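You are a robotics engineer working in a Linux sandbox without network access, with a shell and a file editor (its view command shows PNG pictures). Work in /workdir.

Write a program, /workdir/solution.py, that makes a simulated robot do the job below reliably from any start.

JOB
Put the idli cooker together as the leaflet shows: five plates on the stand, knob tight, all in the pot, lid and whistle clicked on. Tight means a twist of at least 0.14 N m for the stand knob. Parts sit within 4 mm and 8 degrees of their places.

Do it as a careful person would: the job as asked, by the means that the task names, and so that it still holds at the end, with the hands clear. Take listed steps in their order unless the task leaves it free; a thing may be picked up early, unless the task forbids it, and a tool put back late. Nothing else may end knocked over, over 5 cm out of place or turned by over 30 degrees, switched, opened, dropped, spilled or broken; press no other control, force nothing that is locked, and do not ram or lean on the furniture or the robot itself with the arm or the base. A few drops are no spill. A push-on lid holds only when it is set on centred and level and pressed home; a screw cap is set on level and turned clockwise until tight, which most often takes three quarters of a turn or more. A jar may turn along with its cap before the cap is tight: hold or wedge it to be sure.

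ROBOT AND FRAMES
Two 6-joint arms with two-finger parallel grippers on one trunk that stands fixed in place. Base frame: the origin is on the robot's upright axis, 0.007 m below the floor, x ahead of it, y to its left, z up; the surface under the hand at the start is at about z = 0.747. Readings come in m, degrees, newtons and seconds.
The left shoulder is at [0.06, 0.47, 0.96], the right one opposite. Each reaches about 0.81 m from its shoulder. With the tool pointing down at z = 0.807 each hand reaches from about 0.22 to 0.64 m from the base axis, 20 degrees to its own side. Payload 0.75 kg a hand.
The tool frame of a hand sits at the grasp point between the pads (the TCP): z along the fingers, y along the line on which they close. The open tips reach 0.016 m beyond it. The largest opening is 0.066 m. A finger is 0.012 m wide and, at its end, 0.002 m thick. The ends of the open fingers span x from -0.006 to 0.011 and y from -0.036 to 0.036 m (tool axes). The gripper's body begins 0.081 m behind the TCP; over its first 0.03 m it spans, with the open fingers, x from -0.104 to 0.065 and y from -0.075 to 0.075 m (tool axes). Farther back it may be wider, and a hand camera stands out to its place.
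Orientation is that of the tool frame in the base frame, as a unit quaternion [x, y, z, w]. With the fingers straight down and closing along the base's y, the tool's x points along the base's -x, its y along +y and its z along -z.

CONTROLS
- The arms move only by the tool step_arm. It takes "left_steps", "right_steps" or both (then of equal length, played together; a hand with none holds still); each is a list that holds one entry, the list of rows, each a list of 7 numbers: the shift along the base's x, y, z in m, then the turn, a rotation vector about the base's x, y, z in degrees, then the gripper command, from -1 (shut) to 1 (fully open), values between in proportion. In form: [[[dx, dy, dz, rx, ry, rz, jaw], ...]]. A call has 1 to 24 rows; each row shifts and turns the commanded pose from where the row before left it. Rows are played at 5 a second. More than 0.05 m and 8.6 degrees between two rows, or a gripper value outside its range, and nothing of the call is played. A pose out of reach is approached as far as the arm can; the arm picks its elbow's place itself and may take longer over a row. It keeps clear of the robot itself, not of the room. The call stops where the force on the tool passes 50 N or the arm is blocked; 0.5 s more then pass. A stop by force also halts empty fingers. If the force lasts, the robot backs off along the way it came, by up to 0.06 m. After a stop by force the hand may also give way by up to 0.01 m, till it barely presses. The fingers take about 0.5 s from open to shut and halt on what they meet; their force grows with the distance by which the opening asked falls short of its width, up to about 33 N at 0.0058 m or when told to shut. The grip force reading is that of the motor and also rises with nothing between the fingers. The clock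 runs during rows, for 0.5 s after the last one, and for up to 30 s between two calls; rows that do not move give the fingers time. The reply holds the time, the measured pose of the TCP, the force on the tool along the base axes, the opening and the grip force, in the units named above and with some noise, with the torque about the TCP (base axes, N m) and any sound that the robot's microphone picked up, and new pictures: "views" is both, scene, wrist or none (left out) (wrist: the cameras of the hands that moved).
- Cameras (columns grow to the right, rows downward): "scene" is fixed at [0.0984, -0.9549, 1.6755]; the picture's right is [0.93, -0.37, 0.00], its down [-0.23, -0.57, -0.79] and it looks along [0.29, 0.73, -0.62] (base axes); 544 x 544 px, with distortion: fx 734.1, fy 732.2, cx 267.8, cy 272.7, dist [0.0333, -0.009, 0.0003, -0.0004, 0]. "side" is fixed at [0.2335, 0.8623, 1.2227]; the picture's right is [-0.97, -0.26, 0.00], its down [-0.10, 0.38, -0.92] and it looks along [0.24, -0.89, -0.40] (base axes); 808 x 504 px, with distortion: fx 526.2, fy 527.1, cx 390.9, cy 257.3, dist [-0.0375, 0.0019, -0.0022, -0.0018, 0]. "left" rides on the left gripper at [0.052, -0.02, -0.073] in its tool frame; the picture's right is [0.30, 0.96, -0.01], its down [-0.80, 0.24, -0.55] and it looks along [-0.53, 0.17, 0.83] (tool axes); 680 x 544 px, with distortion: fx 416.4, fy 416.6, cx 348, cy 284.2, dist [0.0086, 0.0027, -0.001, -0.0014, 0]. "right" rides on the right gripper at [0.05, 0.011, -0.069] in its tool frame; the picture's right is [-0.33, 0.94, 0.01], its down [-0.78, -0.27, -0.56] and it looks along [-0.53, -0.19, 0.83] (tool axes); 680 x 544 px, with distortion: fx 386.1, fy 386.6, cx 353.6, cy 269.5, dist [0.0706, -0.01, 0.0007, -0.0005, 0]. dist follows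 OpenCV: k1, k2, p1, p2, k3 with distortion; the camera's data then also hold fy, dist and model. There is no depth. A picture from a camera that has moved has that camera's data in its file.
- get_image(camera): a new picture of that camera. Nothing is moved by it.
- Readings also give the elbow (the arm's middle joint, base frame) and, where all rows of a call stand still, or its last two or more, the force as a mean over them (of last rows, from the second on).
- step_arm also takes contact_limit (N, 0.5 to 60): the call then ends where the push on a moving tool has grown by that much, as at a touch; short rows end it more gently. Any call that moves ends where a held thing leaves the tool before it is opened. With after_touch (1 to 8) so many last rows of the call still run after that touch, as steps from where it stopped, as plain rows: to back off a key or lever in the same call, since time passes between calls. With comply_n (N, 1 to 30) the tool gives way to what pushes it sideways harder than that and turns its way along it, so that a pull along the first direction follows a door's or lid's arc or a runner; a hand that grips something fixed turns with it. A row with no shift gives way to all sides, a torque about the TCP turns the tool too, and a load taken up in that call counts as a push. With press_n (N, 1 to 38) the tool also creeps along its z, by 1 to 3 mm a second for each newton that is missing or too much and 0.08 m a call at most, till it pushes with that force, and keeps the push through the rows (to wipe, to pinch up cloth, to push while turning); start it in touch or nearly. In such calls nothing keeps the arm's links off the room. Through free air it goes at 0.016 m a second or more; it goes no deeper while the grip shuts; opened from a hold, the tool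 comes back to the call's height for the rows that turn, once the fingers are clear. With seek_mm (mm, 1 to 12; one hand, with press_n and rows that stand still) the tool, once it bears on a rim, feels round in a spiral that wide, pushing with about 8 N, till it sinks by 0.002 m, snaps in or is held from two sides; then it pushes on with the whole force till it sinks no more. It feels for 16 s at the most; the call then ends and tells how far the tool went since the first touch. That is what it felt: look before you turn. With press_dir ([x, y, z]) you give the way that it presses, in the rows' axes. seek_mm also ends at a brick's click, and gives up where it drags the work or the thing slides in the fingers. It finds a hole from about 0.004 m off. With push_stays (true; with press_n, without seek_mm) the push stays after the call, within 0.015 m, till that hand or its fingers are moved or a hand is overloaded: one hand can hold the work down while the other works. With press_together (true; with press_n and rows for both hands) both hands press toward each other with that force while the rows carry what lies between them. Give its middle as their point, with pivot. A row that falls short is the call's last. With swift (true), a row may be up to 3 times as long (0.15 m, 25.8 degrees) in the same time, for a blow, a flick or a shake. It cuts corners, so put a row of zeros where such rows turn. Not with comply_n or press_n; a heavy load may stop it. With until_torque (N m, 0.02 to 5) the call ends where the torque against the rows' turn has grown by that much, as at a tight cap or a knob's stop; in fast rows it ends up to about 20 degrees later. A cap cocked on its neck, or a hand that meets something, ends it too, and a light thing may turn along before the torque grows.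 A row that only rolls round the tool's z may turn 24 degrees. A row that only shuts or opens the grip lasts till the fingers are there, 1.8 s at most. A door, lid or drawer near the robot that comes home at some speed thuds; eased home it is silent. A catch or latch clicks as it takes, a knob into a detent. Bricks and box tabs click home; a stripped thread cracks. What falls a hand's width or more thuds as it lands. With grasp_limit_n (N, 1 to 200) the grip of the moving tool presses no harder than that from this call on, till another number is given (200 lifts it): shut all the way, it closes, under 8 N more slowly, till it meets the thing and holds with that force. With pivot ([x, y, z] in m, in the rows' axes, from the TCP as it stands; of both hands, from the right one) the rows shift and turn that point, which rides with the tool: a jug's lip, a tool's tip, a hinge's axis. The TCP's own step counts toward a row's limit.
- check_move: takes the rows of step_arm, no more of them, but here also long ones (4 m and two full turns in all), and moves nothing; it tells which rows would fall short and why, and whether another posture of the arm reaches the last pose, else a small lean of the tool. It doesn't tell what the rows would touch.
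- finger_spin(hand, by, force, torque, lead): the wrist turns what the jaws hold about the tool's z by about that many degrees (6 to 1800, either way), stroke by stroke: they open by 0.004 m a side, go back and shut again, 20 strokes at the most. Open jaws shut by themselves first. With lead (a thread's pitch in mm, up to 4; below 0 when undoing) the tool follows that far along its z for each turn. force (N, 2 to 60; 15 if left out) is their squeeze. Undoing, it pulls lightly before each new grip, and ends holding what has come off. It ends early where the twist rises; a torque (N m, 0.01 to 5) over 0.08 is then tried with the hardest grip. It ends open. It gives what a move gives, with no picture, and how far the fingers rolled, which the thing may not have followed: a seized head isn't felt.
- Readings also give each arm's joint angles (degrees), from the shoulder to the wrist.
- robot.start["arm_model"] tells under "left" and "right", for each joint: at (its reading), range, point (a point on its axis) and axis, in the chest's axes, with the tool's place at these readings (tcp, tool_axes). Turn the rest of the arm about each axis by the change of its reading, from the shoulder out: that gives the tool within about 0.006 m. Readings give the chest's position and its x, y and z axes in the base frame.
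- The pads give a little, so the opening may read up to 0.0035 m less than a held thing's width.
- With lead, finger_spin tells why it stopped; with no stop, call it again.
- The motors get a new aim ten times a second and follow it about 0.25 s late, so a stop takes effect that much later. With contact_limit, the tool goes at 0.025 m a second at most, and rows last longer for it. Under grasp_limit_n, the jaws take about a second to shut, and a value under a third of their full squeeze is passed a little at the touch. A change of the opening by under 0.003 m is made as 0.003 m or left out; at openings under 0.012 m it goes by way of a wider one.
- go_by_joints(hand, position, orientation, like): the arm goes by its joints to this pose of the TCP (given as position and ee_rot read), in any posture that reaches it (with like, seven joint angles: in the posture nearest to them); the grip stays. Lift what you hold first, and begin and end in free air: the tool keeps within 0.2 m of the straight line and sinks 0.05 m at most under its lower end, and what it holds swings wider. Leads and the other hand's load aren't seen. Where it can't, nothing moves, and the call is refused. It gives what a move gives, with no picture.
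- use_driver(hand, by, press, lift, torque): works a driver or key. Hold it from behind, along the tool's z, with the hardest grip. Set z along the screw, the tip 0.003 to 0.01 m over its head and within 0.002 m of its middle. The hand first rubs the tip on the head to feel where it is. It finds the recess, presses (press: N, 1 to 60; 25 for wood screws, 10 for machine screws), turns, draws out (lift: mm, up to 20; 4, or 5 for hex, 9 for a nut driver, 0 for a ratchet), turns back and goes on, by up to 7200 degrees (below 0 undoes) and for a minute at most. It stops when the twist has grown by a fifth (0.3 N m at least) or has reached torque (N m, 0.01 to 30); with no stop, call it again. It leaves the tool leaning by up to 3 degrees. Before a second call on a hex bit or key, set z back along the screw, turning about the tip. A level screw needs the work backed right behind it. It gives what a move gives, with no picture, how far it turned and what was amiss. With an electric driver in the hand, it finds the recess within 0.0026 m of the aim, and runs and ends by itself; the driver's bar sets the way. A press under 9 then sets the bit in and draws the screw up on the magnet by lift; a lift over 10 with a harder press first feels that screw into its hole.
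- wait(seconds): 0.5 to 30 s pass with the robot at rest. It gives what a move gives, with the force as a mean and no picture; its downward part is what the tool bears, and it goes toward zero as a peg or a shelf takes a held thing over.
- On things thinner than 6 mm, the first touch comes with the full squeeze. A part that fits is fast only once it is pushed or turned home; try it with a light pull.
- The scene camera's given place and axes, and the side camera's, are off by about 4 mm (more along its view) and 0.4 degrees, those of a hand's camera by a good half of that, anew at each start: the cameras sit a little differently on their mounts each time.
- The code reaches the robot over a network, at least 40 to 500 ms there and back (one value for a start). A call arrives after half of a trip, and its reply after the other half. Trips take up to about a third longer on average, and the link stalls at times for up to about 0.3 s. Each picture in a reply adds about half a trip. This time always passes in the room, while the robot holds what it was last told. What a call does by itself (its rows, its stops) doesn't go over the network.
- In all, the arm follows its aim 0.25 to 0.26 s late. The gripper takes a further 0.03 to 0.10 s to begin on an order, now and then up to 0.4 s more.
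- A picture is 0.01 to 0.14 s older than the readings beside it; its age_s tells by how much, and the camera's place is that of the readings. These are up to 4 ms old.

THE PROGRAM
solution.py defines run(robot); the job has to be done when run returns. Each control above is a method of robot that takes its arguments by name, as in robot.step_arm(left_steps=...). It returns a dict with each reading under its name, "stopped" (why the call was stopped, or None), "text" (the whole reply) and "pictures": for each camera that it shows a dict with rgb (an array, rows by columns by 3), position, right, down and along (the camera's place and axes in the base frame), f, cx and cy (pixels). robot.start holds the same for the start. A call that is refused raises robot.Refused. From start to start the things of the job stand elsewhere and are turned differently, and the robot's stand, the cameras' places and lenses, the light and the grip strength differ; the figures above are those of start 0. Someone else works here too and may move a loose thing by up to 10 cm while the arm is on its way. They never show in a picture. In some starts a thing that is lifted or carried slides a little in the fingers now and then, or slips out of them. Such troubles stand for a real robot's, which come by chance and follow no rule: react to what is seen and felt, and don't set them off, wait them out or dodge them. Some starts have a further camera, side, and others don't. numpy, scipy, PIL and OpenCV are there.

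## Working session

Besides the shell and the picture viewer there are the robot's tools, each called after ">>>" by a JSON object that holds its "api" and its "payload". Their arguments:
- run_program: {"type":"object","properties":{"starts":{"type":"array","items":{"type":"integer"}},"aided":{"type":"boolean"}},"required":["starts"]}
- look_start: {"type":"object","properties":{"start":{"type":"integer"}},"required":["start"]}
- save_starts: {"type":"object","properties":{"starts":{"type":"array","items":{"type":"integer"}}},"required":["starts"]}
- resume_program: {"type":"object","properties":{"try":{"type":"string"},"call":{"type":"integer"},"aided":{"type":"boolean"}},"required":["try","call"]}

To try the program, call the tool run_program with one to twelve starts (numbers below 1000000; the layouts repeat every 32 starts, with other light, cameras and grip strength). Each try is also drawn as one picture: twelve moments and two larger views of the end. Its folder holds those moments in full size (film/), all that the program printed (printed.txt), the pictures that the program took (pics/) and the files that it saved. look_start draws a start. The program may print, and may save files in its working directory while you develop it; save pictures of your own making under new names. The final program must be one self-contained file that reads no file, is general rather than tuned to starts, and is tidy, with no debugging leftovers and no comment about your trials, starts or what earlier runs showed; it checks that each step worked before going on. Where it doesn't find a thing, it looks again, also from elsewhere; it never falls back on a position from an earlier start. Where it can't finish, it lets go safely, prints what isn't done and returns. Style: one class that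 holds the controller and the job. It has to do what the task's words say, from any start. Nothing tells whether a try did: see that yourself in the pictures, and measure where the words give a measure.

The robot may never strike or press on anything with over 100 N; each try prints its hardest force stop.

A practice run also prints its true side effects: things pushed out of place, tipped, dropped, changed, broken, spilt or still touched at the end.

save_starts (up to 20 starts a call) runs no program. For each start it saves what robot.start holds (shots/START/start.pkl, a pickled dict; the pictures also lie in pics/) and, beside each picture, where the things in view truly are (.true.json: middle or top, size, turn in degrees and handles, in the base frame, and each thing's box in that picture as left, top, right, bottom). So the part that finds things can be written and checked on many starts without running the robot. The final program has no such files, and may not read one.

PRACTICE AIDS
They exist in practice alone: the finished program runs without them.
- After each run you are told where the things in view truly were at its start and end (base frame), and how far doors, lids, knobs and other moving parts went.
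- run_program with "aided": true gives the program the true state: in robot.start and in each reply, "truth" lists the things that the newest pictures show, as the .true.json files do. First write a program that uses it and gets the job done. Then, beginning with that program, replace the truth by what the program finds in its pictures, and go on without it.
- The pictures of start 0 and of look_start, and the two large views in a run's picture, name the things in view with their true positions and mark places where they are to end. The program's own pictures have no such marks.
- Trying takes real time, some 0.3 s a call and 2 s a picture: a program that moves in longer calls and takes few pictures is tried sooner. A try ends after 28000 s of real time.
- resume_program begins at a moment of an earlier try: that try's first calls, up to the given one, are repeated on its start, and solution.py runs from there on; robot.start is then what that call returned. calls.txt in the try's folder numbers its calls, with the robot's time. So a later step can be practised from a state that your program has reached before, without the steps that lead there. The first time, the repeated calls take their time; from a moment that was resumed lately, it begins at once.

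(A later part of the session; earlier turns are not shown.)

```bash
cd /workdir && wc -l src/* dev/*.py && cat src/p0_head.py src/p1_geo.py
```

```text
    88 src/p0_head.py
   194 src/p1_geo.py
   287 src/p2_vis.py
    58 src/p3_cal.py
   591 src/p4_ctl.py
   398 src/p5_job.py
    13 dev/a1.py
    19 dev/a2.py
    49 dev/a3.py
    11 dev/a4.py
    43 dev/a5.py
    73 dev/aid.py
    20 dev/b1.py
    32 dev/b2.py
    14 dev/b3.py
    19 dev/b4.py
    20 dev/c1.py
    18 dev/c2.py
    28 dev/c3.py
    23 dev/c4.py
    31 dev/common.py
    84 dev/core0.py
    41 dev/devbase.py
    41 dev/e1.py
    17 dev/e10.py
    48 dev/e2.py
    21 dev/e3.py
    44 dev/e4.py
    23 dev/e5.py
    35 dev/e6.py
    15 dev/e7.py
    48 dev/e8.py
    22 dev/e9.py
    26 dev/g1.py
    20 dev/g2.py
    24 dev/g3.py
    22 dev/g4.py
     8 dev/g5.py
    24 dev/g6.py
    15 dev/g7.py
    16 dev/i2.py
    64 dev/ideal.py
    21 dev/iv.py
    42 dev/lib.py
    13 dev/m1.py
    41 dev/m2.py
     9 dev/v1.py
    43 dev/vis0.py
  2856 total
"""Puts the idli cooker together: five plates on the stand, knob tight, all in the pot,
lid and whistle clicked on."""
from functools import partial
from itertools import product
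from types import SimpleNamespace as Record

import cv2
import numpy as np
from numpy.linalg import inv, norm
from scipy.spatial import cKDTree
from scipy.spatial.transform import Rotation

MM, DEG = 1e-3, np.pi / 180

# The robot
JOINTS = [0, 1, 3, 4, 5, 6]
LINK_MASSES = np.array([0, 0.8, 0.32, 0.41, 0.12, 0.65])
FRICTION = np.array([0.17, 0.5, 0.31, 0.12, 0.25, 0.15]) * DEG    # how far a moving joint trails
LOAD_FRICTION = np.array([0, 0.1, 0.03, 0, 0, 0]) * DEG           # and how much more for each N m
SAG = np.array([0, 0.2, 0.1, 0.45, 0, 0]) * DEG                   # how far it sinks for each N m
FRICTION_PUSH, FRICTION_TWIST = 5.0, 0.12                         # what friction adds to the readings
FAULT_SPREAD = np.r_[
    np.array([3, 2, 3.5]) * MM, np.array([.25, .25, .25]) * DEG,  # camera on its bracket
    np.array([4, 4, 3]) * MM, np.array([.25, .25, .25]) * DEG,    # shoulder on the trunk
    np.array([.5, .5, .5, 1.2, 2.2, 2.2]) * DEG,                  # joints' zeros
    np.full(12, .15) * DEG,                                       # once-a-turn errors
    np.array([.01, .03, .06, .15, .15, .01]) * DEG]               # give per N m
SIGHTING_NOISE = np.r_[np.full(3, 0.15 * MM), np.full(3, 0.06 * DEG)]
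PIXEL_NOISE = 0.2
FULL_OPENING = 66 * MM
TOOL_DOWN = np.diag([-1.0, 1.0, -1.0])
PAD = 10.5 * MM                                                   # how far beyond the TCP things are gripped
TURNS = np.arange(-180, 180, 15) * DEG
TILTS = np.array([0, 10, 20, 30, 37, 44]) * DEG
HOVER = 50 * MM
HAND_BOXES = np.array([                                           # x, y and z ranges in the tool frame
    [[-42, 28], [-70, 70], [-115, -83]], [[-42, 28], [-40, 40], [-235, -115]],
    [[-118, -42], [-26, 26], [-145, -93]], [[28, 64], [-32, 32], [-98, -72]]]) * MM

# The parts at their nominal size, each with its origin in the middle of its foot
FACE, HUB_TOP = 10.5 * MM, 30.3 * MM
HOLES = np.array([[r * MM * np.cos(a * DEG), r * MM * np.sin(a * DEG), FACE]
                  for a, row in ((120, (32.7, 41.8, 50.9)), (240, (32.7, 41.8, 50.9)), (0, (32.7, 50.9)))
                  for r in row] + [[0, 0, HUB_TOP - 1.35 * MM]])
HOLE_SIZES = np.r_[np.full(8, 1.1), 2.2] * MM
LEANS = np.arange(-15, 16, 5) * DEG
FIRST_SEAT, PLATE_STEP, KNOB_SEAT, ROD_TOP = 11 * MM, 20.05 * MM, 121.3 * MM, 133 * MM      # on the stand
PALM_CLEAR = 23 * MM                                              # any lower, and the rod would meet the palm
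POT_FLOOR, LID_SEAT, RIM, RIM_RADIUS = 4 * MM, 142 * MM, 151 * MM, 71.4 * MM                # on the pot
WHISTLE_SEAT, PIN_TOP = 38 * MM, 50 * MM                                                    # on the lid
BULK = {                                                          # cylinders: x, y, radius, foot, top (mm)
    "plate": [(0, 0, 64.5, 8, 15), (0, 0, 50, 0, 8), (0, 0, 8, 10, 30.3)],
    "stand": [(0, 0, 50.5, 0, 4), (0, 0, 9, 0, 21), (0, 0, 3.5, 0, 133)],
    "knob": [(0, 0, 13.5, 0, 22)],
    "whistle": [(0, 0, 9, 0, 21)],
    "lid": [(0, 0, 77, 0, 14), (0, 0, 50, 0, 21), (0, 0, 12.5, 20, 38), (0, 0, 4, 20, 50)],
    "pot": [(0, 0, 72.5, 0, 151)] + [(x, y, 15, 118, 131) for x in (-84, 84) for y in (-13, 13)]}
OUTLINES = {                                                      # tone, its change outward, circles (radius, height)
    "plate": [("steel", -1, [(64.0, 9.5), (64.7, 14.8)])],
    "stand": [("steel", -1, [(50.8, 2.6)])],
    "knob": [("light", 1, [(8.5, -0.6), (12.95, 11.3), (12.85, 20.7)])],
    "whistle": [("red", -1, [(8.9, 0), (9, 16.5), (5.55, 20.7)])],
    "lid": [("steel", 1, [(62.1, 10.9)]), ("steel", -1, [(76.5, 8.3)]), ("light", 1, [(12.05, 21.2), (12.2, 37.4)])],
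    "pot": [("steel", 1, [(70.1, 150.1)]), ("steel", -1, [(72.7, 149.9)])]}
LEAST_SHARE = {"plate": 0.3, "stand": 0.68, "knob": 0.6, "whistle": 0.55, "lid": 0.45, "pot": 0.42}
LOOSENESS = {"plate": (10, 10, 8, 10), "stand": (10, 0.3, 0.05), "knob": (10, 0.05, 0.02),       # see spread_of
             "whistle": (10, 0.05, 0.02), "lid": (10, 2, 1), "pot": (10, 0.5, 0.03)}
PLAY = {"plate": (3, 4, 3, 3), "lid": (3, 4, 2), "knob": (0.1, 3, 0.02), "whistle": (0.1, 3, 0.02)}   # in the fingers
GRIPS = {                                                         # height, offset along the tool's x, opening, width
    "plate": (23, 3, 38, 16.5), "stand": (116, 2, 34, 6), "knob": (12, 0, 46, 25.3),
    "whistle": (9.5, 3, 40, 17), "lid": (29, 2, 46, 23.5), "pot": (130, 3, 34, 2)}
WORKING_REACH = {"plate": 0.54, "stand": 0.53, "knob": 0.555, "whistle": 0.58, "lid": 0.65, "pot": 0.45}
SPACINGS = {                                                      # from a part's middle to others', for room to work
    "plate": {"stand": 0.14, "pot": 0.18},
    "stand": {"plate": 0.135, "whistle": 0.085, "knob": 0.105, "lid": 0.147, "pot": 0.175, "lane": 0.175},
    "knob": {"stand": 0.135, "pot": 0.16},
    "whistle": {"stand": 0.085, "pot": 0.16, "lane": 0.13},
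    "lid": {"pot": 0.17},
    "pot": {"stand": 0.17, "whistle": 0.125, "lid": 0.165}}
STAGGER = 60 * DEG                                                # each plate against the one below
TOP_TURN = 150 * DEG                                              # the top plate against the pot's handles
TIGHT = 0.14                                                      # N m
STROKE = 158 * DEG                                                # the wrist's roll to either side

# The part of the counter that is searched
CELL = 2 * MM
GROUND = np.moveaxis(np.mgrid[0.14:0.78:CELL, -0.56:0.8:CELL], 0, 2)
BOARD_THICKNESS = 11.5 * MM


# ---------------------------------------------------------------- geometry

def rot(vec):
    """Rotation matrices of rotation vectors (radians)."""
    vec = np.asarray(vec, float)
    return Rotation.from_rotvec(vec.reshape(-1, 3)).as_matrix().reshape(vec.shape[:-1] + (3, 3))


def rotvec(mat):
    return Rotation.from_matrix(mat).as_rotvec()


def frame(pos=(0, 0, 0), mat=np.eye(3)):
    """4 x 4 poses from positions and rotation matrices."""
    pos, mat = np.asarray(pos, float), np.asarray(mat, float)
    out = np.zeros(np.broadcast_shapes(pos.shape[:-1], mat.shape[:-2]) + (4, 4))
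    out[..., :3, :3], out[..., :3, 3], out[..., 3, 3] = mat, pos, 1
    return out


def upright(pos, yaw=0.0):
    return frame(pos, rot(np.asarray(yaw)[..., None] * [0, 0, 1]))


def apply(pose, points):
    """Points given in the frame of a pose, or of each of several poses, in the outer frame."""
    origin = pose[:3, 3] if pose.ndim == 2 else pose[..., None, :3, 3]
    return np.asarray(points, float) @ np.swapaxes(pose[..., :3, :3], -1, -2) + origin


def nudged(pose, step):
    """The pose shifted by step[:3] and turned in place by step[3:]."""
    step = np.asarray(step, float)
    return frame(pose[..., :3, 3] + step[..., :3], rot(step[..., 3:]) @ pose[..., :3, :3])


def raised(pose, height):
    return frame([0, 0, height]) @ pose


def gap(a, b):
    """The step that takes pose b to pose a."""
    turn = rotvec(a[..., :3, :3] @ np.swapaxes(b[..., :3, :3], -1, -2))
    return np.concatenate([a[..., :3, 3] - b[..., :3, 3], turn], -1)


def wrap(angle, period=2 * np.pi):
    return (angle + period / 2) % period - period / 2


def yaw_of(pose):
    return np.arctan2(pose[1, 0] - pose[0, 1], pose[0, 0] + pose[1, 1])


def tilt_of(pose):
    return np.arccos(np.clip(pose[2, 2], -1, 1))


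def apart(a, b):
    """Level distance between two poses."""
    return norm(a[:2, 3] - b[:2, 3])


def spread_of(level, height, tilt, turn=0.1):
    """How far a pose may be off, from millimetres and degrees."""
    return np.array([level * MM, level * MM, height * MM, tilt * DEG, tilt * DEG, turn * DEG])


def circle(radius, height, count):
    a = np.arange(count) * 2 * np.pi / count
    return np.c_[radius * np.cos(a), radius * np.sin(a), np.full(count, height)]


# -------------------------------------------------------------- kinematics

def read_arm(start, hand):
    """The arm's chain in the base frame."""
    model = start["arm_model"][hand]
    chest = frame(start["chest position"], np.array(start["chest axes"]).T)
    axes = np.array(model["axis"])[JOINTS] @ chest[:3, :3].T
    tool = frame(model["tcp"], rot(rotvec(np.array(model["tool_axes"]).T)))
    points = apply(chest, np.array(model["point"])[JOINTS])
    return Record(name=hand, at=np.radians(model["at"])[JOINTS], points=points,
                  limits=np.radians(model["range"])[JOINTS], shoulder=points[1],
                  axes=axes / norm(axes, axis=1)[:, None], tool=chest @ tool)


def chain(arm, q):
    """Tool poses, and each joint's point and axis, for joint angles q."""
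    q = np.asarray(q, float)
    turns = rot((q - arm.at)[..., None] * arm.axes)
    links = frame(arm.points - (turns @ arm.points[..., None])[..., 0], turns)
    for i in range(1, 6):
        links[..., i, :, :] = links[..., i - 1, :, :] @ links[..., i, :, :]
    points = (links[..., :3, :3] @ arm.points[..., None])[..., 0] + links[..., :3, 3]
    axes = (links[..., :3, :3] @ arm.axes[..., None])[..., 0]
    return links[..., 5, :, :] @ arm.tool, points, axes


def jacobian(arm, q):
    tool, points, axes = chain(arm, q)
    return np.vstack([np.cross(axes, tool[:3, 3] - points).T, axes.T])


def gravity_torques(arm, q):
    """Rough torques of the links' own weight on the joints."""
    tool, points, axes = chain(arm, q)
    ends = np.concatenate([points[..., 1:, :], tool[..., None, :3, 3]], -2)
    weights = 9.81 * LINK_MASSES
    beyond = np.triu(np.ones((6, 6))) * weights
    moments = beyond @ ((points + ends) / 2) - beyond.sum(1)[:, None] * points
    return (axes * np.cross(moments, [0, 0, -1])).sum(-1)


def sag(arm, q):
    return SAG * gravity_torques(arm, q)


def friction(arm, q):
    return FRICTION + LOAD_FRICTION * abs(gravity_torques(arm, q))


def true_tool(arm, q, faults):
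    """Where the tool truly is at readings q, given the arm's faults (see FAULT_SPREAD)."""
    angles = (q + faults[..., 12:18] + faults[..., 18:24] * np.sin(q)
              + faults[..., 24:30] * np.cos(q) + faults[..., 30:36] * gravity_torques(arm, q))
    seat = nudged(frame(arm.shoulder), faults[..., 6:12]) @ frame(-arm.shoulder)
    return seat @ chain(arm, angles)[0]


def solve_joints(arm, tool):
    """Joint angles (elbow up, wrist bent down) for tool poses; stretched where too far."""
    side = arm.axes[0, 2]
    upper = norm(arm.points[2] - arm.points[1])
    fore = norm(arm.points[4] - arm.points[2])
    wrist = tool[..., :3, 3] - norm(arm.tool[:3, 3] - arm.points[4]) * tool[..., :3, 2] - arm.shoulder
    heading = np.arctan2(wrist[..., 1], wrist[..., 0])
    span = norm(wrist, axis=-1)
    rise = np.arcsin(wrist[..., 2] / span)
    at_shoulder = np.arccos(np.clip((upper**2 + span**2 - fore**2) / (2 * upper * span), -1, 1))
    bend = np.arccos(np.clip((span**2 - upper**2 - fore**2) / (2 * upper * fore), -1, 1))
    pitch = bend - rise - at_shoulder
    forearm = rot(heading[..., None] * [0, 0, 1]) @ rot(pitch[..., None] * [0, 1, 0])
    m = np.swapaxes(forearm, -1, -2) @ tool[..., :3, :3]
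    crank = np.arccos((arm.points[2] - arm.points[1])[2] / upper) - arm.at[1]
    q = np.stack([side * heading, np.pi / 2 - rise - at_shoulder - crank, bend + crank,
                  side * np.arctan2(m[..., 1, 2], -m[..., 2, 2]), np.arccos(np.clip(m[..., 0, 2], -1, 1)),
                  side * np.arctan2(m[..., 0, 1], -m[..., 0, 0])], -1)
    return q


def joints_for(arm, tool):
    """The readings at which the tool truly stands at these poses."""
    q = solve_joints(arm, tool)
    for _ in range(3):
        q = solve_joints(arm, chain(arm, q)[0] @ inv(true_tool(arm, q, arm.faults)) @ tool)
    return q


def leeway(arm, q):
    """How far postures are from a joint's limit, a straight elbow or a straight wrist."""
    limits = np.minimum(q - arm.limits[:, 0], arm.limits[:, 1] - q).min(-1) - 5 * DEG
    return np.minimum.reduce([limits, q[..., 2] - 27 * DEG, q[..., 4] - 14 * DEG, 100 * DEG - abs(q[..., 3])])


def hand_axes(heading, tilt):
    """Fingers down, leaning by tilt toward the heading, and closing across it."""
    heading, tilt = np.asarray(heading)[..., None], np.asarray(tilt)[..., None]
    return rot(heading * [0, 0, 1]) @ rot(tilt * [0, -1, 0]) @ TOOL_DOWN


def finger_corners(opening, side):
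    """Cross-sections of a finger from its tip up, in the tool frame."""
    sections = [(16, -2.5, 9.5, 3), (4, -8, 13, 8), (-10, -14, 18, 14), (-28, -22, 24, 22),
                (-45, -28, 29, 30), (-65, -24, 24, 34)]
    return np.array([[x * MM, side * (opening / 2 + y * MM), z * MM]
                     for z, low, high, thick in sections for x in (low, (low + high) / 2, high) for y in (0, thick)])


def hand_points(opening):
    """Points that fill the fingers and the hand, in the tool frame."""
    boxes = [list(product(*(np.linspace(a, b, 2 + int((b - a) / 0.028)) for a, b in box))) for box in HAND_BOXES]
    return np.vstack([finger_corners(opening, -1), finger_corners(opening, 1), *boxes])


def glide(start, end, extra_turn=0.0, spacing=0.01):
    """Poses along a straight line that turn about the vertical and blend their lean."""
    turn = yaw_of(end @ inv(start)) + extra_turn
    lean = rotvec((rot([0, 0, turn]) @ start[:3, :3]).T @ end[:3, :3])
    shift = end[:3, 3] - start[:3, 3]
    t = np.linspace(0, 1, 2 + int(max(norm(shift), 0.15 * (abs(turn) + norm(lean))) / spacing))[:, None]
    return frame(start[:3, 3] + t * shift, rot(t * [0, 0, turn]) @ start[:3, :3] @ rot(t * lean))
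```

```bash
cd /workdir && cat src/p4_ctl.py | head -420
```

```text
class IdliCooker:
    """Controls the two arms and does the job."""

    def __init__(self, robot):
        self.robot = robot
        self.left, self.right = self.arms = [read_arm(robot.start, hand) for hand in ("left", "right")]
        self.things = [Record(kind=kind, name=name, pose=None, parts=[], base=None) for kind, name in (
            ("pot", "pot"), ("lid", "lid"), ("stand", "stand"), ("knob", "knob"), ("whistle", "whistle"),
            *(("plate", f"plate {number}") for number in range(1, 6)))]
        self.pot, self.lid, self.stand, self.knob, self.whistle, *self.plates = self.things
        self.scale, self.board, self.outline, self.lane, self.tight = 1.0, 0.755, None, None, False
        self.sightings, self.stack, self.strays, self.snaps = [], [], [], 0
        self.read(robot.start)
        for arm in self.arms:
            arm.faults, arm.slack = np.zeros(len(FAULT_SPREAD)), np.array([0, 0.2, 0.15, 0, 0, 0]) * DEG
            arm.aim = arm.q - sag(arm, arm.q) + arm.slack
            arm.jaw, arm.held, arm.eased = 1.0, None, None
            arm.cast = colour_cast(np.asarray(robot.start["pictures"][arm.name]["rgb"]))
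            self.view_of(arm, robot.start)

    # ------------------------------------------------------------ readings

    def call(self, control, **arguments):
        reply = getattr(self.robot, control)(**arguments)
        self.read(reply)
        return reply

    def read(self, reply):
        self.snaps += any(sound in str(reply.get("heard")) for sound in ("snap", "click"))
        for arm in self.arms:
            if arm.name + "_position" in reply:
                arm.q = np.radians(reply[arm.name + "_joint angles"])[JOINTS]
                arm.reading = frame(reply[arm.name + "_position"],
                                    Rotation.from_quat(reply[arm.name + "_ee_rot"]).as_matrix())
                arm.opening = reply[arm.name + "_width"]
                arm.push, arm.twist = reply[arm.name + "_ft_force"][2], reply[arm.name + "_torque"][2]

    def tool(self, arm):
        """Where the tool truly is."""
        return true_tool(arm, arm.q, arm.faults) @ inv(chain(arm, arm.q)[0]) @ arm.reading

    def view_of(self, arm, reply):
        """A hand camera's picture with all that is needed to measure in it."""
        picture = reply["pictures"][arm.name]
        axes = np.array([picture["right"], picture["down"], picture["along"]]).T
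        camera = frame(picture["position"], rot(rotvec(axes)))
        arm.mount = inv(arm.reading) @ camera
        view = Record(arm=arm, q=arm.q.copy(), mount=inv(chain(arm, arm.q)[0]) @ camera,
                      rgb=np.ascontiguousarray(picture["rgb"], np.uint8),
                      focal=np.array([picture["f"], picture.get("fy", picture["f"])]),
                      centre=np.array([picture["cx"], picture["cy"]]),
                      dist=np.array(picture.get("dist", np.zeros(5)), float))
        view.spots, view.tones = dark_spots(view.rgb), tones(view.rgb / arm.cast)
        view.clear = np.ones(view.rgb.shape[:2], np.uint8)
        view.pose = nudged(arm.mount, arm.faults[:6])
        for side in (-1, 1):
            outline = cv2.convexHull(project(view, finger_corners(arm.opening, side)[:30]).astype(np.int32))
            cv2.fillConvexPoly(view.clear, outline, 0)
        view.clear = cv2.erode(view.clear, np.ones((9, 9), np.uint8))
        return self.placed(view)

    def placed(self, view):
        """The view with its camera where the newest calibration puts it."""
        view.pose = true_tool(view.arm, view.q, view.arm.faults) @ nudged(view.mount, view.arm.faults[:6])
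        return view

    def look(self, arm):
        still = [[[0.0] * 6 + [arm.jaw]]]
        return self.view_of(arm, self.call("step_arm", views="wrist", **{arm.name + "_steps": still}))

    # -------------------------------------------------------------- motion

    def play(self, arm, aims, **options):
        """Sends the joints' aims as rows. Tells whether all of them were played."""
        for first in range(0, len(aims), 24):
            part = aims[first:first + 24]
            poses = chain(arm, np.vstack([arm.aim, part]))[0]
            rows = np.c_[gap(poses[1:], poses[:-1]) / [1, 1, 1, DEG, DEG, DEG], np.full(len(part), arm.jaw)]
            before = arm.aim - arm.q + sag(arm, arm.q)
            reply = self.call("step_arm", **{arm.name + "_steps": [rows.tolist()]}, **options)
            arm.aim, limit = part[-1], friction(arm, arm.q)
            arm.slack = np.clip(arm.slack + arm.aim - arm.q + sag(arm, arm.q) - before, -limit, limit)
            if reply["stopped"] or any("out of reach" in key for key in reply):
                arm.aim, arm.slack = arm.q, np.clip(sag(arm, arm.q), -limit, limit)
                return False
        return True

    def follow(self, arm, path, speed, **options):
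        """Moves the joints along a path (changes from where they are), leading them by their friction."""
        tips = chain(arm, arm.q + path)[0]
        steps = gap(tips[1:], tips[:-1])
        effort = np.maximum.reduce([norm(steps[:, :3], axis=1) / (0.2 * speed), norm(steps[:, 3:], axis=1) / (6 * DEG),
                                    abs(np.diff(path, axis=0)).max(1) / (8 * DEG)])
        progress = np.r_[0, np.cumsum(effort)]
        count = int(np.ceil(progress[-1] + min(progress[-1], 3) + 1e-9))
        paces = np.minimum(np.minimum(np.arange(1, count + 1), np.arange(count, 0, -1)), 4)
        times = np.cumsum(paces) / paces.sum() * progress[-1]
        lead, last, aims = arm.slack.copy(), np.zeros(6), [arm.aim]
        for change in np.array([np.interp(times, progress, column) for column in path.T]).T:
            moving = abs(change - last) > 0.03 * DEG
            lead[moving] = (friction(arm, arm.q + change) * np.sign(change - last))[moving]
            last[moving] = change[moving]
            aim = arm.aim + change + lead - arm.slack + sag(arm, arm.q) - sag(arm, arm.q + change)
            step = gap(*chain(arm, [aim, aims[-1]])[0])
            pieces = 1 + int(max(norm(step[:3]) / 0.047, norm(step[3:]) / (8.2 * DEG)))
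            aims += list(np.linspace(aims[-1], aim, pieces + 1)[1:])
        return self.play(arm, np.array(aims[1:]), **options)

    def trace(self, arm, poses, speed, **options):
        q = joints_for(arm, poses)
        return self.follow(arm, q - q[0], speed, **options)

    def straight(self, arm, goal, speed=0.08, **options):
        return self.trace(arm, glide(self.tool(arm), goal), speed, **options)

    def nudge(self, arm, step):
        """Makes one small move of the tool."""
        return self.follow(arm, np.array([np.zeros(6), np.linalg.solve(jacobian(arm, arm.q), step)]), 0.04)

    def settle(self, arm, goal, within=0.7 * MM):
        """Corrects the pose in small steps till the tool rests at the goal."""
        lag = 0
        for _ in range(9):
            before = self.tool(arm)
            miss = gap(goal, before)
            if norm(miss[:2]) < within and abs(miss[2]) < 1.7 * within and norm(miss[3:]) < within * 15:
                return
            self.nudge(arm, 0.8 * miss)
            lag = lag + 0.8 * miss[:3] - gap(self.tool(arm), before)[:3]
            if norm(lag) > 15 * MM:
                self.nudge(arm, np.r_[-lag, 0, 0, 0])
                raise RuntimeError("something is in the hand's way")

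    def lower(self, arm, goal, step=2.5 * MM):
        """Feels its way down to the goal. Tells whether it came to bear on something first."""
        lag = 0
        while lag < max(4.5 * MM, 1.2 * step):
            here = self.tool(arm)
            miss = gap(goal, here)
            if miss[2] > -0.7 * MM:
                arm.eased = None
                return False
            if lag == 0:
                arm.eased = arm.aim - arm.q, arm.slack
            down = min(step, max(-miss[2], 1.2 * MM))
            miss *= 0.5 if lag == 0 else 0
            miss[2] = -down
            if not self.nudge(arm, miss):
                break
            sunk = here[2, 3] - self.tool(arm)[2, 3]
            lag = 0 if sunk > 0.6 * down else lag + down - sunk
        self.check_hold(arm)
        return True

    def press(self, arm, force):
        """Bears down with that force, or till something snaps in, keeping the wrist over the fingers."""
        arm.eased = arm.eased or (arm.aim - arm.q, arm.slack)
        wrist, snaps = chain(arm, arm.q)[1][4], self.snaps
        for _ in range(16):
            if arm.push > force + FRICTION_PUSH or self.snaps > snaps:
                break
            drift = wrist - chain(arm, arm.q)[1][4]
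            step = np.linalg.solve(jacobian(arm, arm.q), [*0.8 * drift[:2], -3.5 * MM, 0, 0, 0])
            if not self.play(arm, [arm.aim + step]):
                break

    def ease(self, arm):
        """Takes off the push and the twist with which the hand bears on something."""
        if arm.eased:
            lead, slack = arm.eased
            self.play(arm, np.linspace(arm.aim, arm.q + lead, 6)[1:])
            arm.slack, arm.eased = slack, None

    def roll(self, arm, angle, step, **options):
        """Turns the last joint to that angle. Tells whether it got there."""
        aims = np.tile(arm.aim, (2 + int(abs(angle - arm.aim[5]) / step), 1))
        aims[:, 5] = np.linspace(arm.aim[5], angle, len(aims))
        return self.play(arm, aims[1:], **options)

    def set_opening(self, arm, opening):
        jaw = float(np.clip(2 * opening / FULL_OPENING - 1, -1, 1))
        if jaw != arm.jaw:
            arm.jaw = jaw
            self.play(arm, np.tile(arm.aim, (4, 1)))

    def check_hold(self, arm):
        if arm.held and arm.opening < 0.55 * arm.width:
            thing, arm.held = arm.held, None
            self.move(thing, self.tool(arm) @ arm.grip)
            raise self.astray(thing, "slipped out of the fingers")

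    def astray(self, thing, how):
        """Notes that the thing has to be looked for, and gives the setback to raise."""
        if all(thing is not stray for stray in self.strays):
            self.strays.append(thing)
        return RuntimeError(f"the {thing.kind} {how}")

    # ------------------------------------------------------------ planning

    def move(self, thing, pose):
        """Notes a thing's new pose, and that of all that is on it."""
        for part in thing.parts:
            self.move(part, pose @ inv(thing.pose) @ part.pose)
        thing.pose = pose

    def family(self, thing):
        """The thing and all that is on it."""
        return [thing] + [member for part in thing.parts for member in self.family(part)] if thing else []

    def others(self, *things):
        left_out = {member.name for thing in things for member in self.family(thing)}
        return [thing for thing in self.things if thing.pose is not None and thing.name not in left_out]

    def cylinders(self, things):
        """The things' bulk as rows of x, y, radius and top in the base frame."""
        rows = []
        for thing in things:
            for x, y, radius, foot, top in np.array(BULK[thing.kind]) * MM * self.scale:
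                ends = apply(thing.pose, [[x, y, foot], [x, y, top]])
                rows.append([*ends.mean(0)[:2], radius + norm(ends[1, :2] - ends[0, :2]) / 2,
                             ends[:, 2].max() + radius * np.sin(tilt_of(thing.pose))])
        return np.array(rows).reshape(-1, 4)

    def skin(self, thing):
        """Points on the outside of a thing and of all that is on it, in its own frame."""
        points = []
        for member in self.family(thing):
            for x, y, radius, foot, top in np.array(BULK[member.kind]) * MM * self.scale:
                for z in np.linspace(foot, top, 2 + int((top - foot) / 0.04)):
                    points.append(apply(member.pose, circle(radius, z, 6 + int(radius / 0.003)) + [x, y, 0]))
        return apply(inv(thing.pose), np.vstack(points))

    def inset(self, xy):
        """How far inside the board's edge a point lies."""
        return 0.1 if self.outline is None else cv2.pointPolygonTest(self.outline, tuple(map(float, xy)), True)

    def floor(self, xy):
        return self.board - BOARD_THICKNESS * (self.inset(xy) < -3 * MM)

    def room(self, poses, points, things):
        """Least distance of points that ride with a pose from the things and from what stands
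        behind the board, for each pose."""
        cloud = apply(poses, points)
        back = 0.66 if self.outline is None else self.outline[:, 0].max() + 0.02
        least = back + 0.5 * (cloud[..., 2] - self.board) - cloud[..., 0]
        for x, y, radius, top in self.cylinders(things):
            out, up = np.hypot(cloud[..., 0] - x, cloud[..., 1] - y) - radius, cloud[..., 2] - top
            least = np.minimum(least, np.where(np.minimum(out, up) > 0, np.hypot(out, up), np.maximum(out, up)))
        return least.min(-1)

    def crossings(self, arm, start, end):
        """Ways from one pose to another: straight, turning the other way, by the joints, or bent aside."""
        for turn in (0, 2 * np.pi, -2 * np.pi):
            yield glide(start, end, turn)
        way = true_tool(arm, np.linspace(*joints_for(arm, np.array([start, end])), 40), arm.faults)
        aside = np.cross(end[:3, 3] - start[:3, 3], [0, 0, 1]) / max(apart(start, end), 0.2)
        for bend in (0, 0.05, -0.05, 0.1, -0.1, 0.15, -0.15) if arm.held else (0,):
            yield frame(np.outer(bend * np.sin(np.linspace(0, np.pi, 40)), aside)) @ way

    def route(self, arm, goal):
        """Poses from here to the goal: up no farther than needed, across, and down."""
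        start, points, things = self.tool(arm), hand_points(arm.opening), self.others(arm.held)
        if arm.held:
            points = np.vstack([points, apply(arm.grip, self.skin(arm.held))])
        ends = self.room(np.array([start, goal]), points, things)
        best, best_room = None, -0.012
        for height in max(start[2, 3], goal[2, 3]) + np.arange(0, 0.25, 0.025):
            tops = []
            for end in (start, goal):
                inward = np.r_[(arm.shoulder - end[:3, 3])[:2], 0]
                options = frame(np.linspace(0, 0.3, 21)[:, None] * inward) @ raised(end, height - end[2, 3])
                need = min(leeway(arm, joints_for(arm, end)), 18 * DEG if arm.held else 3 * DEG) - 0.5 * DEG
                tops.append(options[np.argmax(np.minimum(leeway(arm, joints_for(arm, options)), need))])
            for way in self.crossings(arm, *tops):
                poses = np.concatenate([glide(start, tops[0]), way, glide(tops[1], goal)])
                q = joints_for(arm, poses)
                spare = leeway(arm, q)
                need = min(spare[0], spare[-1], 10 * DEG if arm.held else 0) - DEG
                if spare.min() < need or abs(np.diff(q, axis=0)).max() > 25 * DEG:
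                    continue
                from_ends = norm(poses[:, None, :3, 3] - np.array([start, goal])[:, :3, 3], axis=2)
                wanted = np.minimum((np.minimum(ends, 0.02) - 2 * MM + 0.03 * from_ends).min(1), 0.02)
                lowest = apply(poses, points)[..., 2].min(1)
                spare_room = min((self.room(poses, points, things) - wanted).min(),
                                 lowest.min() + MM - min(lowest[0], lowest[-1], self.board + 0.015))
                if spare_room >= 0:
                    return poses
                if spare_room > best_room + MM:
                    best, best_room = poses, spare_room
        return best

    def travel(self, arm, goal):
        """Goes to the goal round what is in the way."""
        for speed in (1, 0.5):
            poses = self.route(arm, goal)
            if poses is None:
                raise RuntimeError("there is no free way for the hand")
            arrived = self.trace(arm, poses, speed * (0.1 if arm.held else 0.17))
            self.check_hold(arm)
            if arrived:
                return
            self.straight(arm, raised(self.tool(arm), 0.02))
        raise RuntimeError("the arm was stopped on its way")

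    def park(self, arm):
        goal = frame([0.34, 0.46 * np.sign(arm.shoulder[1]), 1.06], hand_axes(0.0, 0.0))
        if norm(gap(goal, self.tool(arm))[:3]) > 0.04:
            self.travel(arm, goal)

    def make_way(self, arm):
        """Gets the other arm out of this one's way."""
        self.park(self.right if arm is self.left else self.left)

    def grips(self, thing, tilts=TILTS):
        """Tool poses that grip the thing, in its own frame, the opening to come with, and the width."""
        kind, seat = (("knob", KNOB_SEAT) if self.knob.base is thing else
                      ("lid", LID_SEAT) if self.lid.base is thing else (thing.kind, 0))
        height, offset, opening, width = np.array(GRIPS[kind]) * MM
        radii = (-RIM_RADIUS, RIM_RADIUS) if kind == "pot" else (0,)
        turns, tilts, radii = np.array(list(product(TURNS, tilts, radii))).T
        axes = hand_axes(turns, tilts)
        heights = self.scale * (height + seat) + 2 * MM * np.sin(tilts)
        points = np.outer(heights, [0, 0, 1]) + self.scale * radii[:, None] * axes[:, :, 1] - axes @ [offset, 0, PAD]
        off_handles = (radii == 0) | (abs(np.cos(turns)) > 0.6)
        return frame(points, axes)[off_handles], opening, width * self.scale

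    def effort(self, arm, tools, heavy=False):
        """How awkward it is to come down into these tool poses; infinite where it can't be done."""
        q = joints_for(arm, np.array([tools, raised(tools, HOVER)]))
        elbow = q[..., 2].min(0)
        cost = (np.arccos(np.clip(-tools[..., 2, 2], -1, 1)) + 0.5 * abs(q[0, ..., 3]) + 0.12 * q[0, ..., 5] ** 2
                + 4 * np.maximum(60 * DEG - elbow, 0) ** 2)
        return np.where((leeway(arm, q).min(0) > 2 * DEG) & (elbow > heavy * 42 * DEG), cost, np.inf)

    def grip_costs(self, arm, thing, pose, grips, opening, base=None):
        """What speaks against each grip with the thing at that pose."""
        room = self.room(pose @ grips, hand_points(opening), self.others(thing, base))
        heavy = thing is self.pot or len(thing.parts) > 2
        return self.effort(arm, pose @ grips, heavy) + np.where(room > 2 * MM, 100 * np.maximum(0.012 - room, 0), np.inf)

    def unease(self, thing, spots, without=None):
        """By how much spots are too far for the left hand to work upright on the thing, or too cramped."""
        reach = norm(spots - self.left.shoulder[:2], axis=-1)
        worst = np.maximum(reach - WORKING_REACH[thing.kind], 0.33 - reach)
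        for other in self.others(thing, without):
            spacing = SPACINGS[thing.kind].get(other.kind)
            if spacing and not other.base:
                worst = np.maximum(worst, spacing * self.scale - norm(spots - other.pose[:2, 3], axis=-1))
        return np.maximum(worst, self.in_lane(thing, spots)) if self.tight else worst

    def in_lane(self, thing, spots):
        """By how much the thing would be in the way by which the pot is to come."""
        if self.lane is None or "lane" not in SPACINGS[thing.kind]:
            return np.full(spots.shape[:-1], -1.0)
        return SPACINGS[thing.kind]["lane"] * self.scale - cKDTree(self.lane).query(spots)[0]

    def plan_lane(self):
        """The pot's way along the board's front, from where the left hand takes it over to where it is filled."""
        spots = self.board_spots(RIM_RADIUS + 0.01)
        left, right = (norm(spots - arm.shoulder[:2], axis=1) for arm in self.arms)
        cost = np.maximum(right, 0.58) + 5 * np.maximum(0.135 - norm(spots - self.whistle.pose[:2, 3], axis=1), 0)
        berth = spots[np.argmin(cost + 3 * np.maximum(left - 0.44, 0))]
        return np.linspace(spots[np.argmin(cost + 3 * abs(left - 0.6) + 0.2 * norm(spots - berth, axis=1))], berth, 8)

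    def board_spots(self, margin):
        return np.array([xy for xy in GROUND[::5, ::5].reshape(-1, 2) if self.inset(xy) > margin])

    def free_spots(self, thing):
        """Spots on the board where the thing has room, and how much."""
        radius = BULK["plate" if thing is self.stand else thing.kind][0][2] * MM * self.scale
        spots = self.board_spots(0.6 * radius + 0.02)
        bulk = self.cylinders(self.others(thing))
        room = (norm(spots[:, None] - bulk[:, :2], axis=2) - bulk[:, 2]).min(1) - radius
        return spots[room > 7 * MM], room[room > 7 * MM]

    def plan_drop(self, arm, thing, grips, taking):
        """The cost, the grip and the pose for putting the thing down at the handiest spot in the arm's reach."""
        spots, room = self.free_spots(thing)
        unease = self.unease(thing, spots)
        worth = (np.where(unease > -4 * MM, 2 + 8 * unease, 20 * np.maximum(unease + 0.025, 0))
                 + norm(spots - thing.pose[:2, 3], axis=1) + 25 * np.maximum(0.03 - room, 0)
                 + np.clip(50 * (self.in_lane(thing, spots) + 0.015), 0, 1.2))
        for stray in self.strays:
            worth += 30 * np.maximum(0.25 - norm(spots - stray.pose[:2, 3], axis=1), 0)
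        if not arm.held:
            gain = max(self.unease(thing, thing.pose[:2, 3]) - 0.03, -4 * MM) - unease
            worth[(gain < 0) | (norm(spots - thing.pose[:2, 3], axis=1) < 0.03)] = np.inf
        order = np.argsort(worth + 10 * np.maximum(norm(spots - arm.shoulder[:2], axis=1) - 0.6, 0))
        best, opening, skin = (np.inf, None, None), self.grips(thing)[1], self.skin(thing)
        for i in np.r_[order[:6], order[6:280:7]]:
            poses = upright([*spots[i], self.board], TURNS)
            if worth[i] + taking.min() < best[0] and np.isfinite(self.effort(arm, poses[:, None] @ grips)).any():
                costs = worth[i] + taking + self.grip_costs(arm, thing, poses[:, None], grips, opening)
                costs[self.room(poses, skin, self.others(thing)) < 6 * MM] = np.inf
                turn, grip = np.unravel_index(costs.argmin(), costs.shape)
                if costs.min() < best[0]:
                    best = costs.min(), grips[grip], poses[turn]
        return best

    def plan_shift(self, thing):
        """The cost, the grip, the new pose and the arm by which the thing best comes toward a handy spot."""
        grips, opening, _ = self.grips(thing)
        plans, tilts = [(np.inf,)], grips[:, 2, 2].round(3)
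        for arm in self.arms:
            taking = self.grip_costs(arm, thing, thing.pose, grips, opening)
            choice = [i for tilt in set(tilts) for i in np.argsort(taking + 99 * (tilts != tilt))[:3] if taking[i] < np.inf]
            if choice:
                plans.append((*self.plan_drop(arm, thing, grips[choice], taking[choice]), arm))
        return min(plans, key=lambda plan: plan[0])

    def plan_fit(self, thing, base, poses, tilts):
        """The cost, the left hand's grip and the pose for taking the thing to the best of the poses on the base."""
        grips, opening, _ = self.grips(thing, tilts)
        costs = (self.grip_costs(self.left, thing, thing.pose, grips, opening)
                 + self.grip_costs(self.left, thing, poses[:, None], grips, opening, base))
        pose, grip = np.unravel_index(costs.argmin(), costs.shape)
        return costs.min(), grips[grip], poses[pose]
```

```bash
cd /workdir && sed -n 420,600p src/p4_ctl.py
```

```text
    # -------------------------------------------------------------- seeing

    def viewpoint(self, arm, target, distance, turn, tilt, lowest):
        """A free pose from which the hand's camera sees the target, near a wished turn and tilt."""
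        heading = np.arctan2(*(target - arm.shoulder)[1::-1]) + turn
        turns, tilts, stretch = np.array(list(product(TURNS, np.arange(-30, 41, 10) * DEG, (1, 1.2, 1.45, 1.75)))).T
        camera = nudged(arm.mount, arm.faults[:6])
        axes = hand_axes(heading + turns, tilts)
        spot = apply(camera, np.outer(distance * stretch, [0, -0.27, 0.96]))
        poses = frame(target - (axes @ spot[..., None])[..., 0], axes)
        cost = abs(turns) + 1.5 * abs(tilts - tilt) + 2.5 * (stretch - 1)
        cost[(leeway(arm, joints_for(arm, poses)) < 5 * DEG) | (poses[:, 2, 3] < self.board + lowest)] = np.inf
        for i in np.argsort(cost)[:np.isfinite(cost).sum()]:
            if (self.room(poses[i], hand_points(FULL_OPENING), self.others()) > 0.025
                    and not self.behind_pot((poses[i] @ camera)[:3, 3], target)):
                return poses[i]
        return None

    def behind_pot(self, eye, point):
        if self.pot.pose is None:
            return False
        ray = apply(inv(self.pot.pose), np.linspace(point, eye, 30))
        inside = (norm(ray[:, :2], axis=1) < RIM_RADIUS + 0.01) & (ray[:, 2] < RIM + 0.01)
        return inside.any() and not inside[0]

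    def look_at(self, arm, target, distance, turn=0.0, tilt=0.0, lowest=0.2):
        """A picture of the target, or None where the arm finds no place to take it from."""
        self.make_way(arm)
        pose = self.viewpoint(arm, np.asarray(target, float), distance, turn, tilt, lowest)
        if pose is None or self.route(arm, pose) is None:
            return None
        self.travel(arm, pose)
        self.set_opening(arm, FULL_OPENING)
        return self.look(arm)

    def face(self, thing):
        """The part by which a thing shows from above."""
        if thing is self.stand and self.stack:
            return self.stack[-1]
        return self.lid if self.lid.base is thing else thing

    def vacant(self, thing, pose):
        """Whether the thing could stand at this pose, given where all else is."""
        radius = BULK[thing.kind][0][2]
        return thing.base is not None or self.inset(pose[:2, 3]) > -0.17 and pose[0, 3] < 0.72 and all(
            apart(pose, other.pose) > 0.8 * max(radius, BULK[other.kind][0][2]) * MM for other in self.others(thing))

    def spot(self, view, thing, face=None):
        """The fit of the thing's face in the picture: where it was, or else anywhere."""
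        face = face or self.face(thing)
        spread = spread_of(*LOOSENESS[face.kind])
        lift = 0 if face is thing else face.pose[2, 3] - self.floor(thing.pose[:2, 3])
        for anywhere in (False, True)[thing.pose is None:]:
            fits = []
            for guess in likely_places(view, face.kind, self.board + lift, self.scale) if anywhere else [face.pose]:
                if anywhere and face.kind != "plate":
                    guess = raised(guess, self.floor(guess[:2, 3]) - self.board)
                fit = (not anywhere or self.vacant(thing, guess)) and match(view, face.kind, guess, self.scale, spread)
                if fit and fit.sure and (face is thing or abs(fit.pose[2, 3] - self.floor(fit.pose[:2, 3]) - lift) < 8 * MM):
                    fits.append(fit)
            if fits:
                return max(fits, key=lambda fit: fit.count)
        return None

    def sight(self, view, thing, face=None):
        """Notes where the picture shows the thing. Tells whether it shows it."""
        face = face or self.face(thing)
        fit = view and self.spot(view, thing, face)
        if not fit:
            return False
        if face is not thing:
            was, now = (upright([*pose[:2, 3], self.floor(pose[:2, 3])], yaw_of(pose)) for pose in (face.pose, fit.pose))
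            self.move(thing, now @ inv(was) @ thing.pose)
        elif thing is self.pot and not thing.parts:
            scores = handle_scores(view, fit.pose, self.scale)
            if thing.pose is None or apart(thing.pose, fit.pose) > 0.02:
                thing.handles = 0
            turn = 3 * DEG * scores.argmax() if scores.max() >= min(thing.handles, 4) else yaw_of(thing.pose)
            thing.handles = max(thing.handles, scores.max())
            fit.pose = upright(fit.pose[:3, 3], turn)
        self.move(face, fit.pose)
        return True

    def search(self, thing):
        """Looks for the thing, first where it was last and then all over the counter."""
        spots = list(product((0.33, 0.53), np.linspace(-0.3, 0.6, 6)))
        if thing.pose is not None:
            last = thing.pose[:2, 3]
            spots = [last] + sorted(spots, key=lambda xy: norm(xy - last))
        height = self.board + 0.5 * RIM * (thing is self.pot or bool(thing.parts))
        for turn, xy in [(-50, spots[0]), *product((0, 70), spots)]:
            arm = self.left if xy[1] > -0.04 else self.right
            if self.sight(self.look_at(arm, [*xy, height], 0.3, turn * DEG), thing):
                return
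        raise RuntimeError(f"the {thing.kind} is nowhere to be seen")

    def locate(self, thing):
        """Measures the thing's place from close by."""
        for turn in (0, 60, -60):
            target = self.face(thing).pose[:3, 3] + [0, 0, RIM * (self.face(thing) is self.pot)]
            if self.sight(self.look_at(self.left, target, 0.21, turn * DEG, lowest=0.15), thing):
                if norm(thing.pose[:2, 3] - target[:2]) < 0.03:
                    return
            elif turn:
                self.search(thing)
        raise RuntimeError(f"the {thing.kind} can't be made out")

    def study(self, view):
        """Adds what a picture shows of the large parts to the map and to the calibration."""
        def note(thing, fit, noise):
            relative = inv(view.pose) @ fit.pose
            relative[:3, 3] /= self.scale
            self.sightings.append(Record(arm=view.arm, q=view.q, mount=view.mount, relative=relative, thing=thing,
                                         weight=whitener(fit.info, noise * SIGHTING_NOISE)))

        def adjust():
            self.scale, self.board = calibrate(self.arms, self.sightings, self.scale, self.board)
            self.placed(view)

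        first = len(self.sightings)
        for fit in find_plates(view, self.board, self.scale):
            plate = min(self.plates, key=lambda plate: 0.105 if plate.pose is None else apart(plate.pose, fit.pose))
            if 1 in fit.holes and 4 in fit.holes:
                plate.pose = fit.pose if plate.pose is None else plate.pose
                note(plate, fit, 1)
        adjust()
        for thing in (self.pot, self.lid, self.stand):
            if self.sight(view, thing):
                fit = match(view, thing.kind, thing.pose, self.scale, spread_of(20, 20, 4), 3 * MM)
                if fit and fit.sure and fit.count > 60:
                    note(thing, fit, 8)
        adjust()
        for new in self.sightings[first:]:
            if norm(apply(view.pose, self.scale * new.relative[:3, 3])[:2] - new.thing.pose[:2, 3]) > 0.015:
                self.sightings = [old for old in self.sightings if old is new or old.thing is not new.thing]
                adjust()
        return view

    def survey(self):
        """Finds the parts and the board, and learns how the arms and their cameras are off."""
        def study(arm, xy, *how, **options):
            view = self.look_at(arm, [*xy, self.board], *how, **options)
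            views.extend([self.study(view)] if view else [])

        def nearest(arm, things):
            spots = [thing.pose[:2, 3] for thing in things if thing.pose is not None]
            return sorted(spots, key=lambda xy: norm(xy - arm.shoulder[:2]))

        views = []
        for xy in ((0.38, 0.25), (0.36, 0.05), (0.54, 0.12), (0.54, 0.42), (0.34, 0.46)):
            study(self.left, xy, 0.33)
        for xy in nearest(self.right, self.plates)[:1] + [(0.35, -0.02), (0.56, -0.05), (0.55, -0.22), (0.35, -0.25)]:
            study(self.right, xy, 0.33)
        for thing in (self.pot, self.stand, self.lid, *self.plates):
            if thing.pose is None:
                self.search(thing)
        marks = nearest(self.right, self.plates)[:1] + nearest(self.right, [self.lid])
        for i, (turn, tilt) in enumerate([(0, 20), (-130, 0), (50, 10), (-60, 20), (-50, 10), (70, -20), (0, 35), (140, 10)]):
            study(self.right, marks[i % 2], 0.22, turn * DEG, tilt * DEG, lowest=0.07)
        marks = nearest(self.left, self.plates)
        for i, (turn, tilt) in enumerate([(-140, 0), (-70, 20), (-20, -20), (0, 30), (30, 20), (90, 25), (140, -20), (150, 10)]):
            study(self.left, marks[i % 5], 0.21, turn * DEG, tilt * DEG, lowest=0.07)
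        views = [self.placed(view) for view in views]
        self.outline = find_board(views, self.board, np.array(nearest(self.left, self.things)))
        for thing in (self.knob, self.whistle):
            fits = [fit for view in views if (fit := self.spot(view, thing))]
            if fits:
                thing.pose = max(fits, key=lambda a: a.count + sum(b.count for b in fits if apart(a.pose, b.pose) < 0.012)).pose
            else:
                self.search(thing)
        self.lane = self.plan_lane()
```

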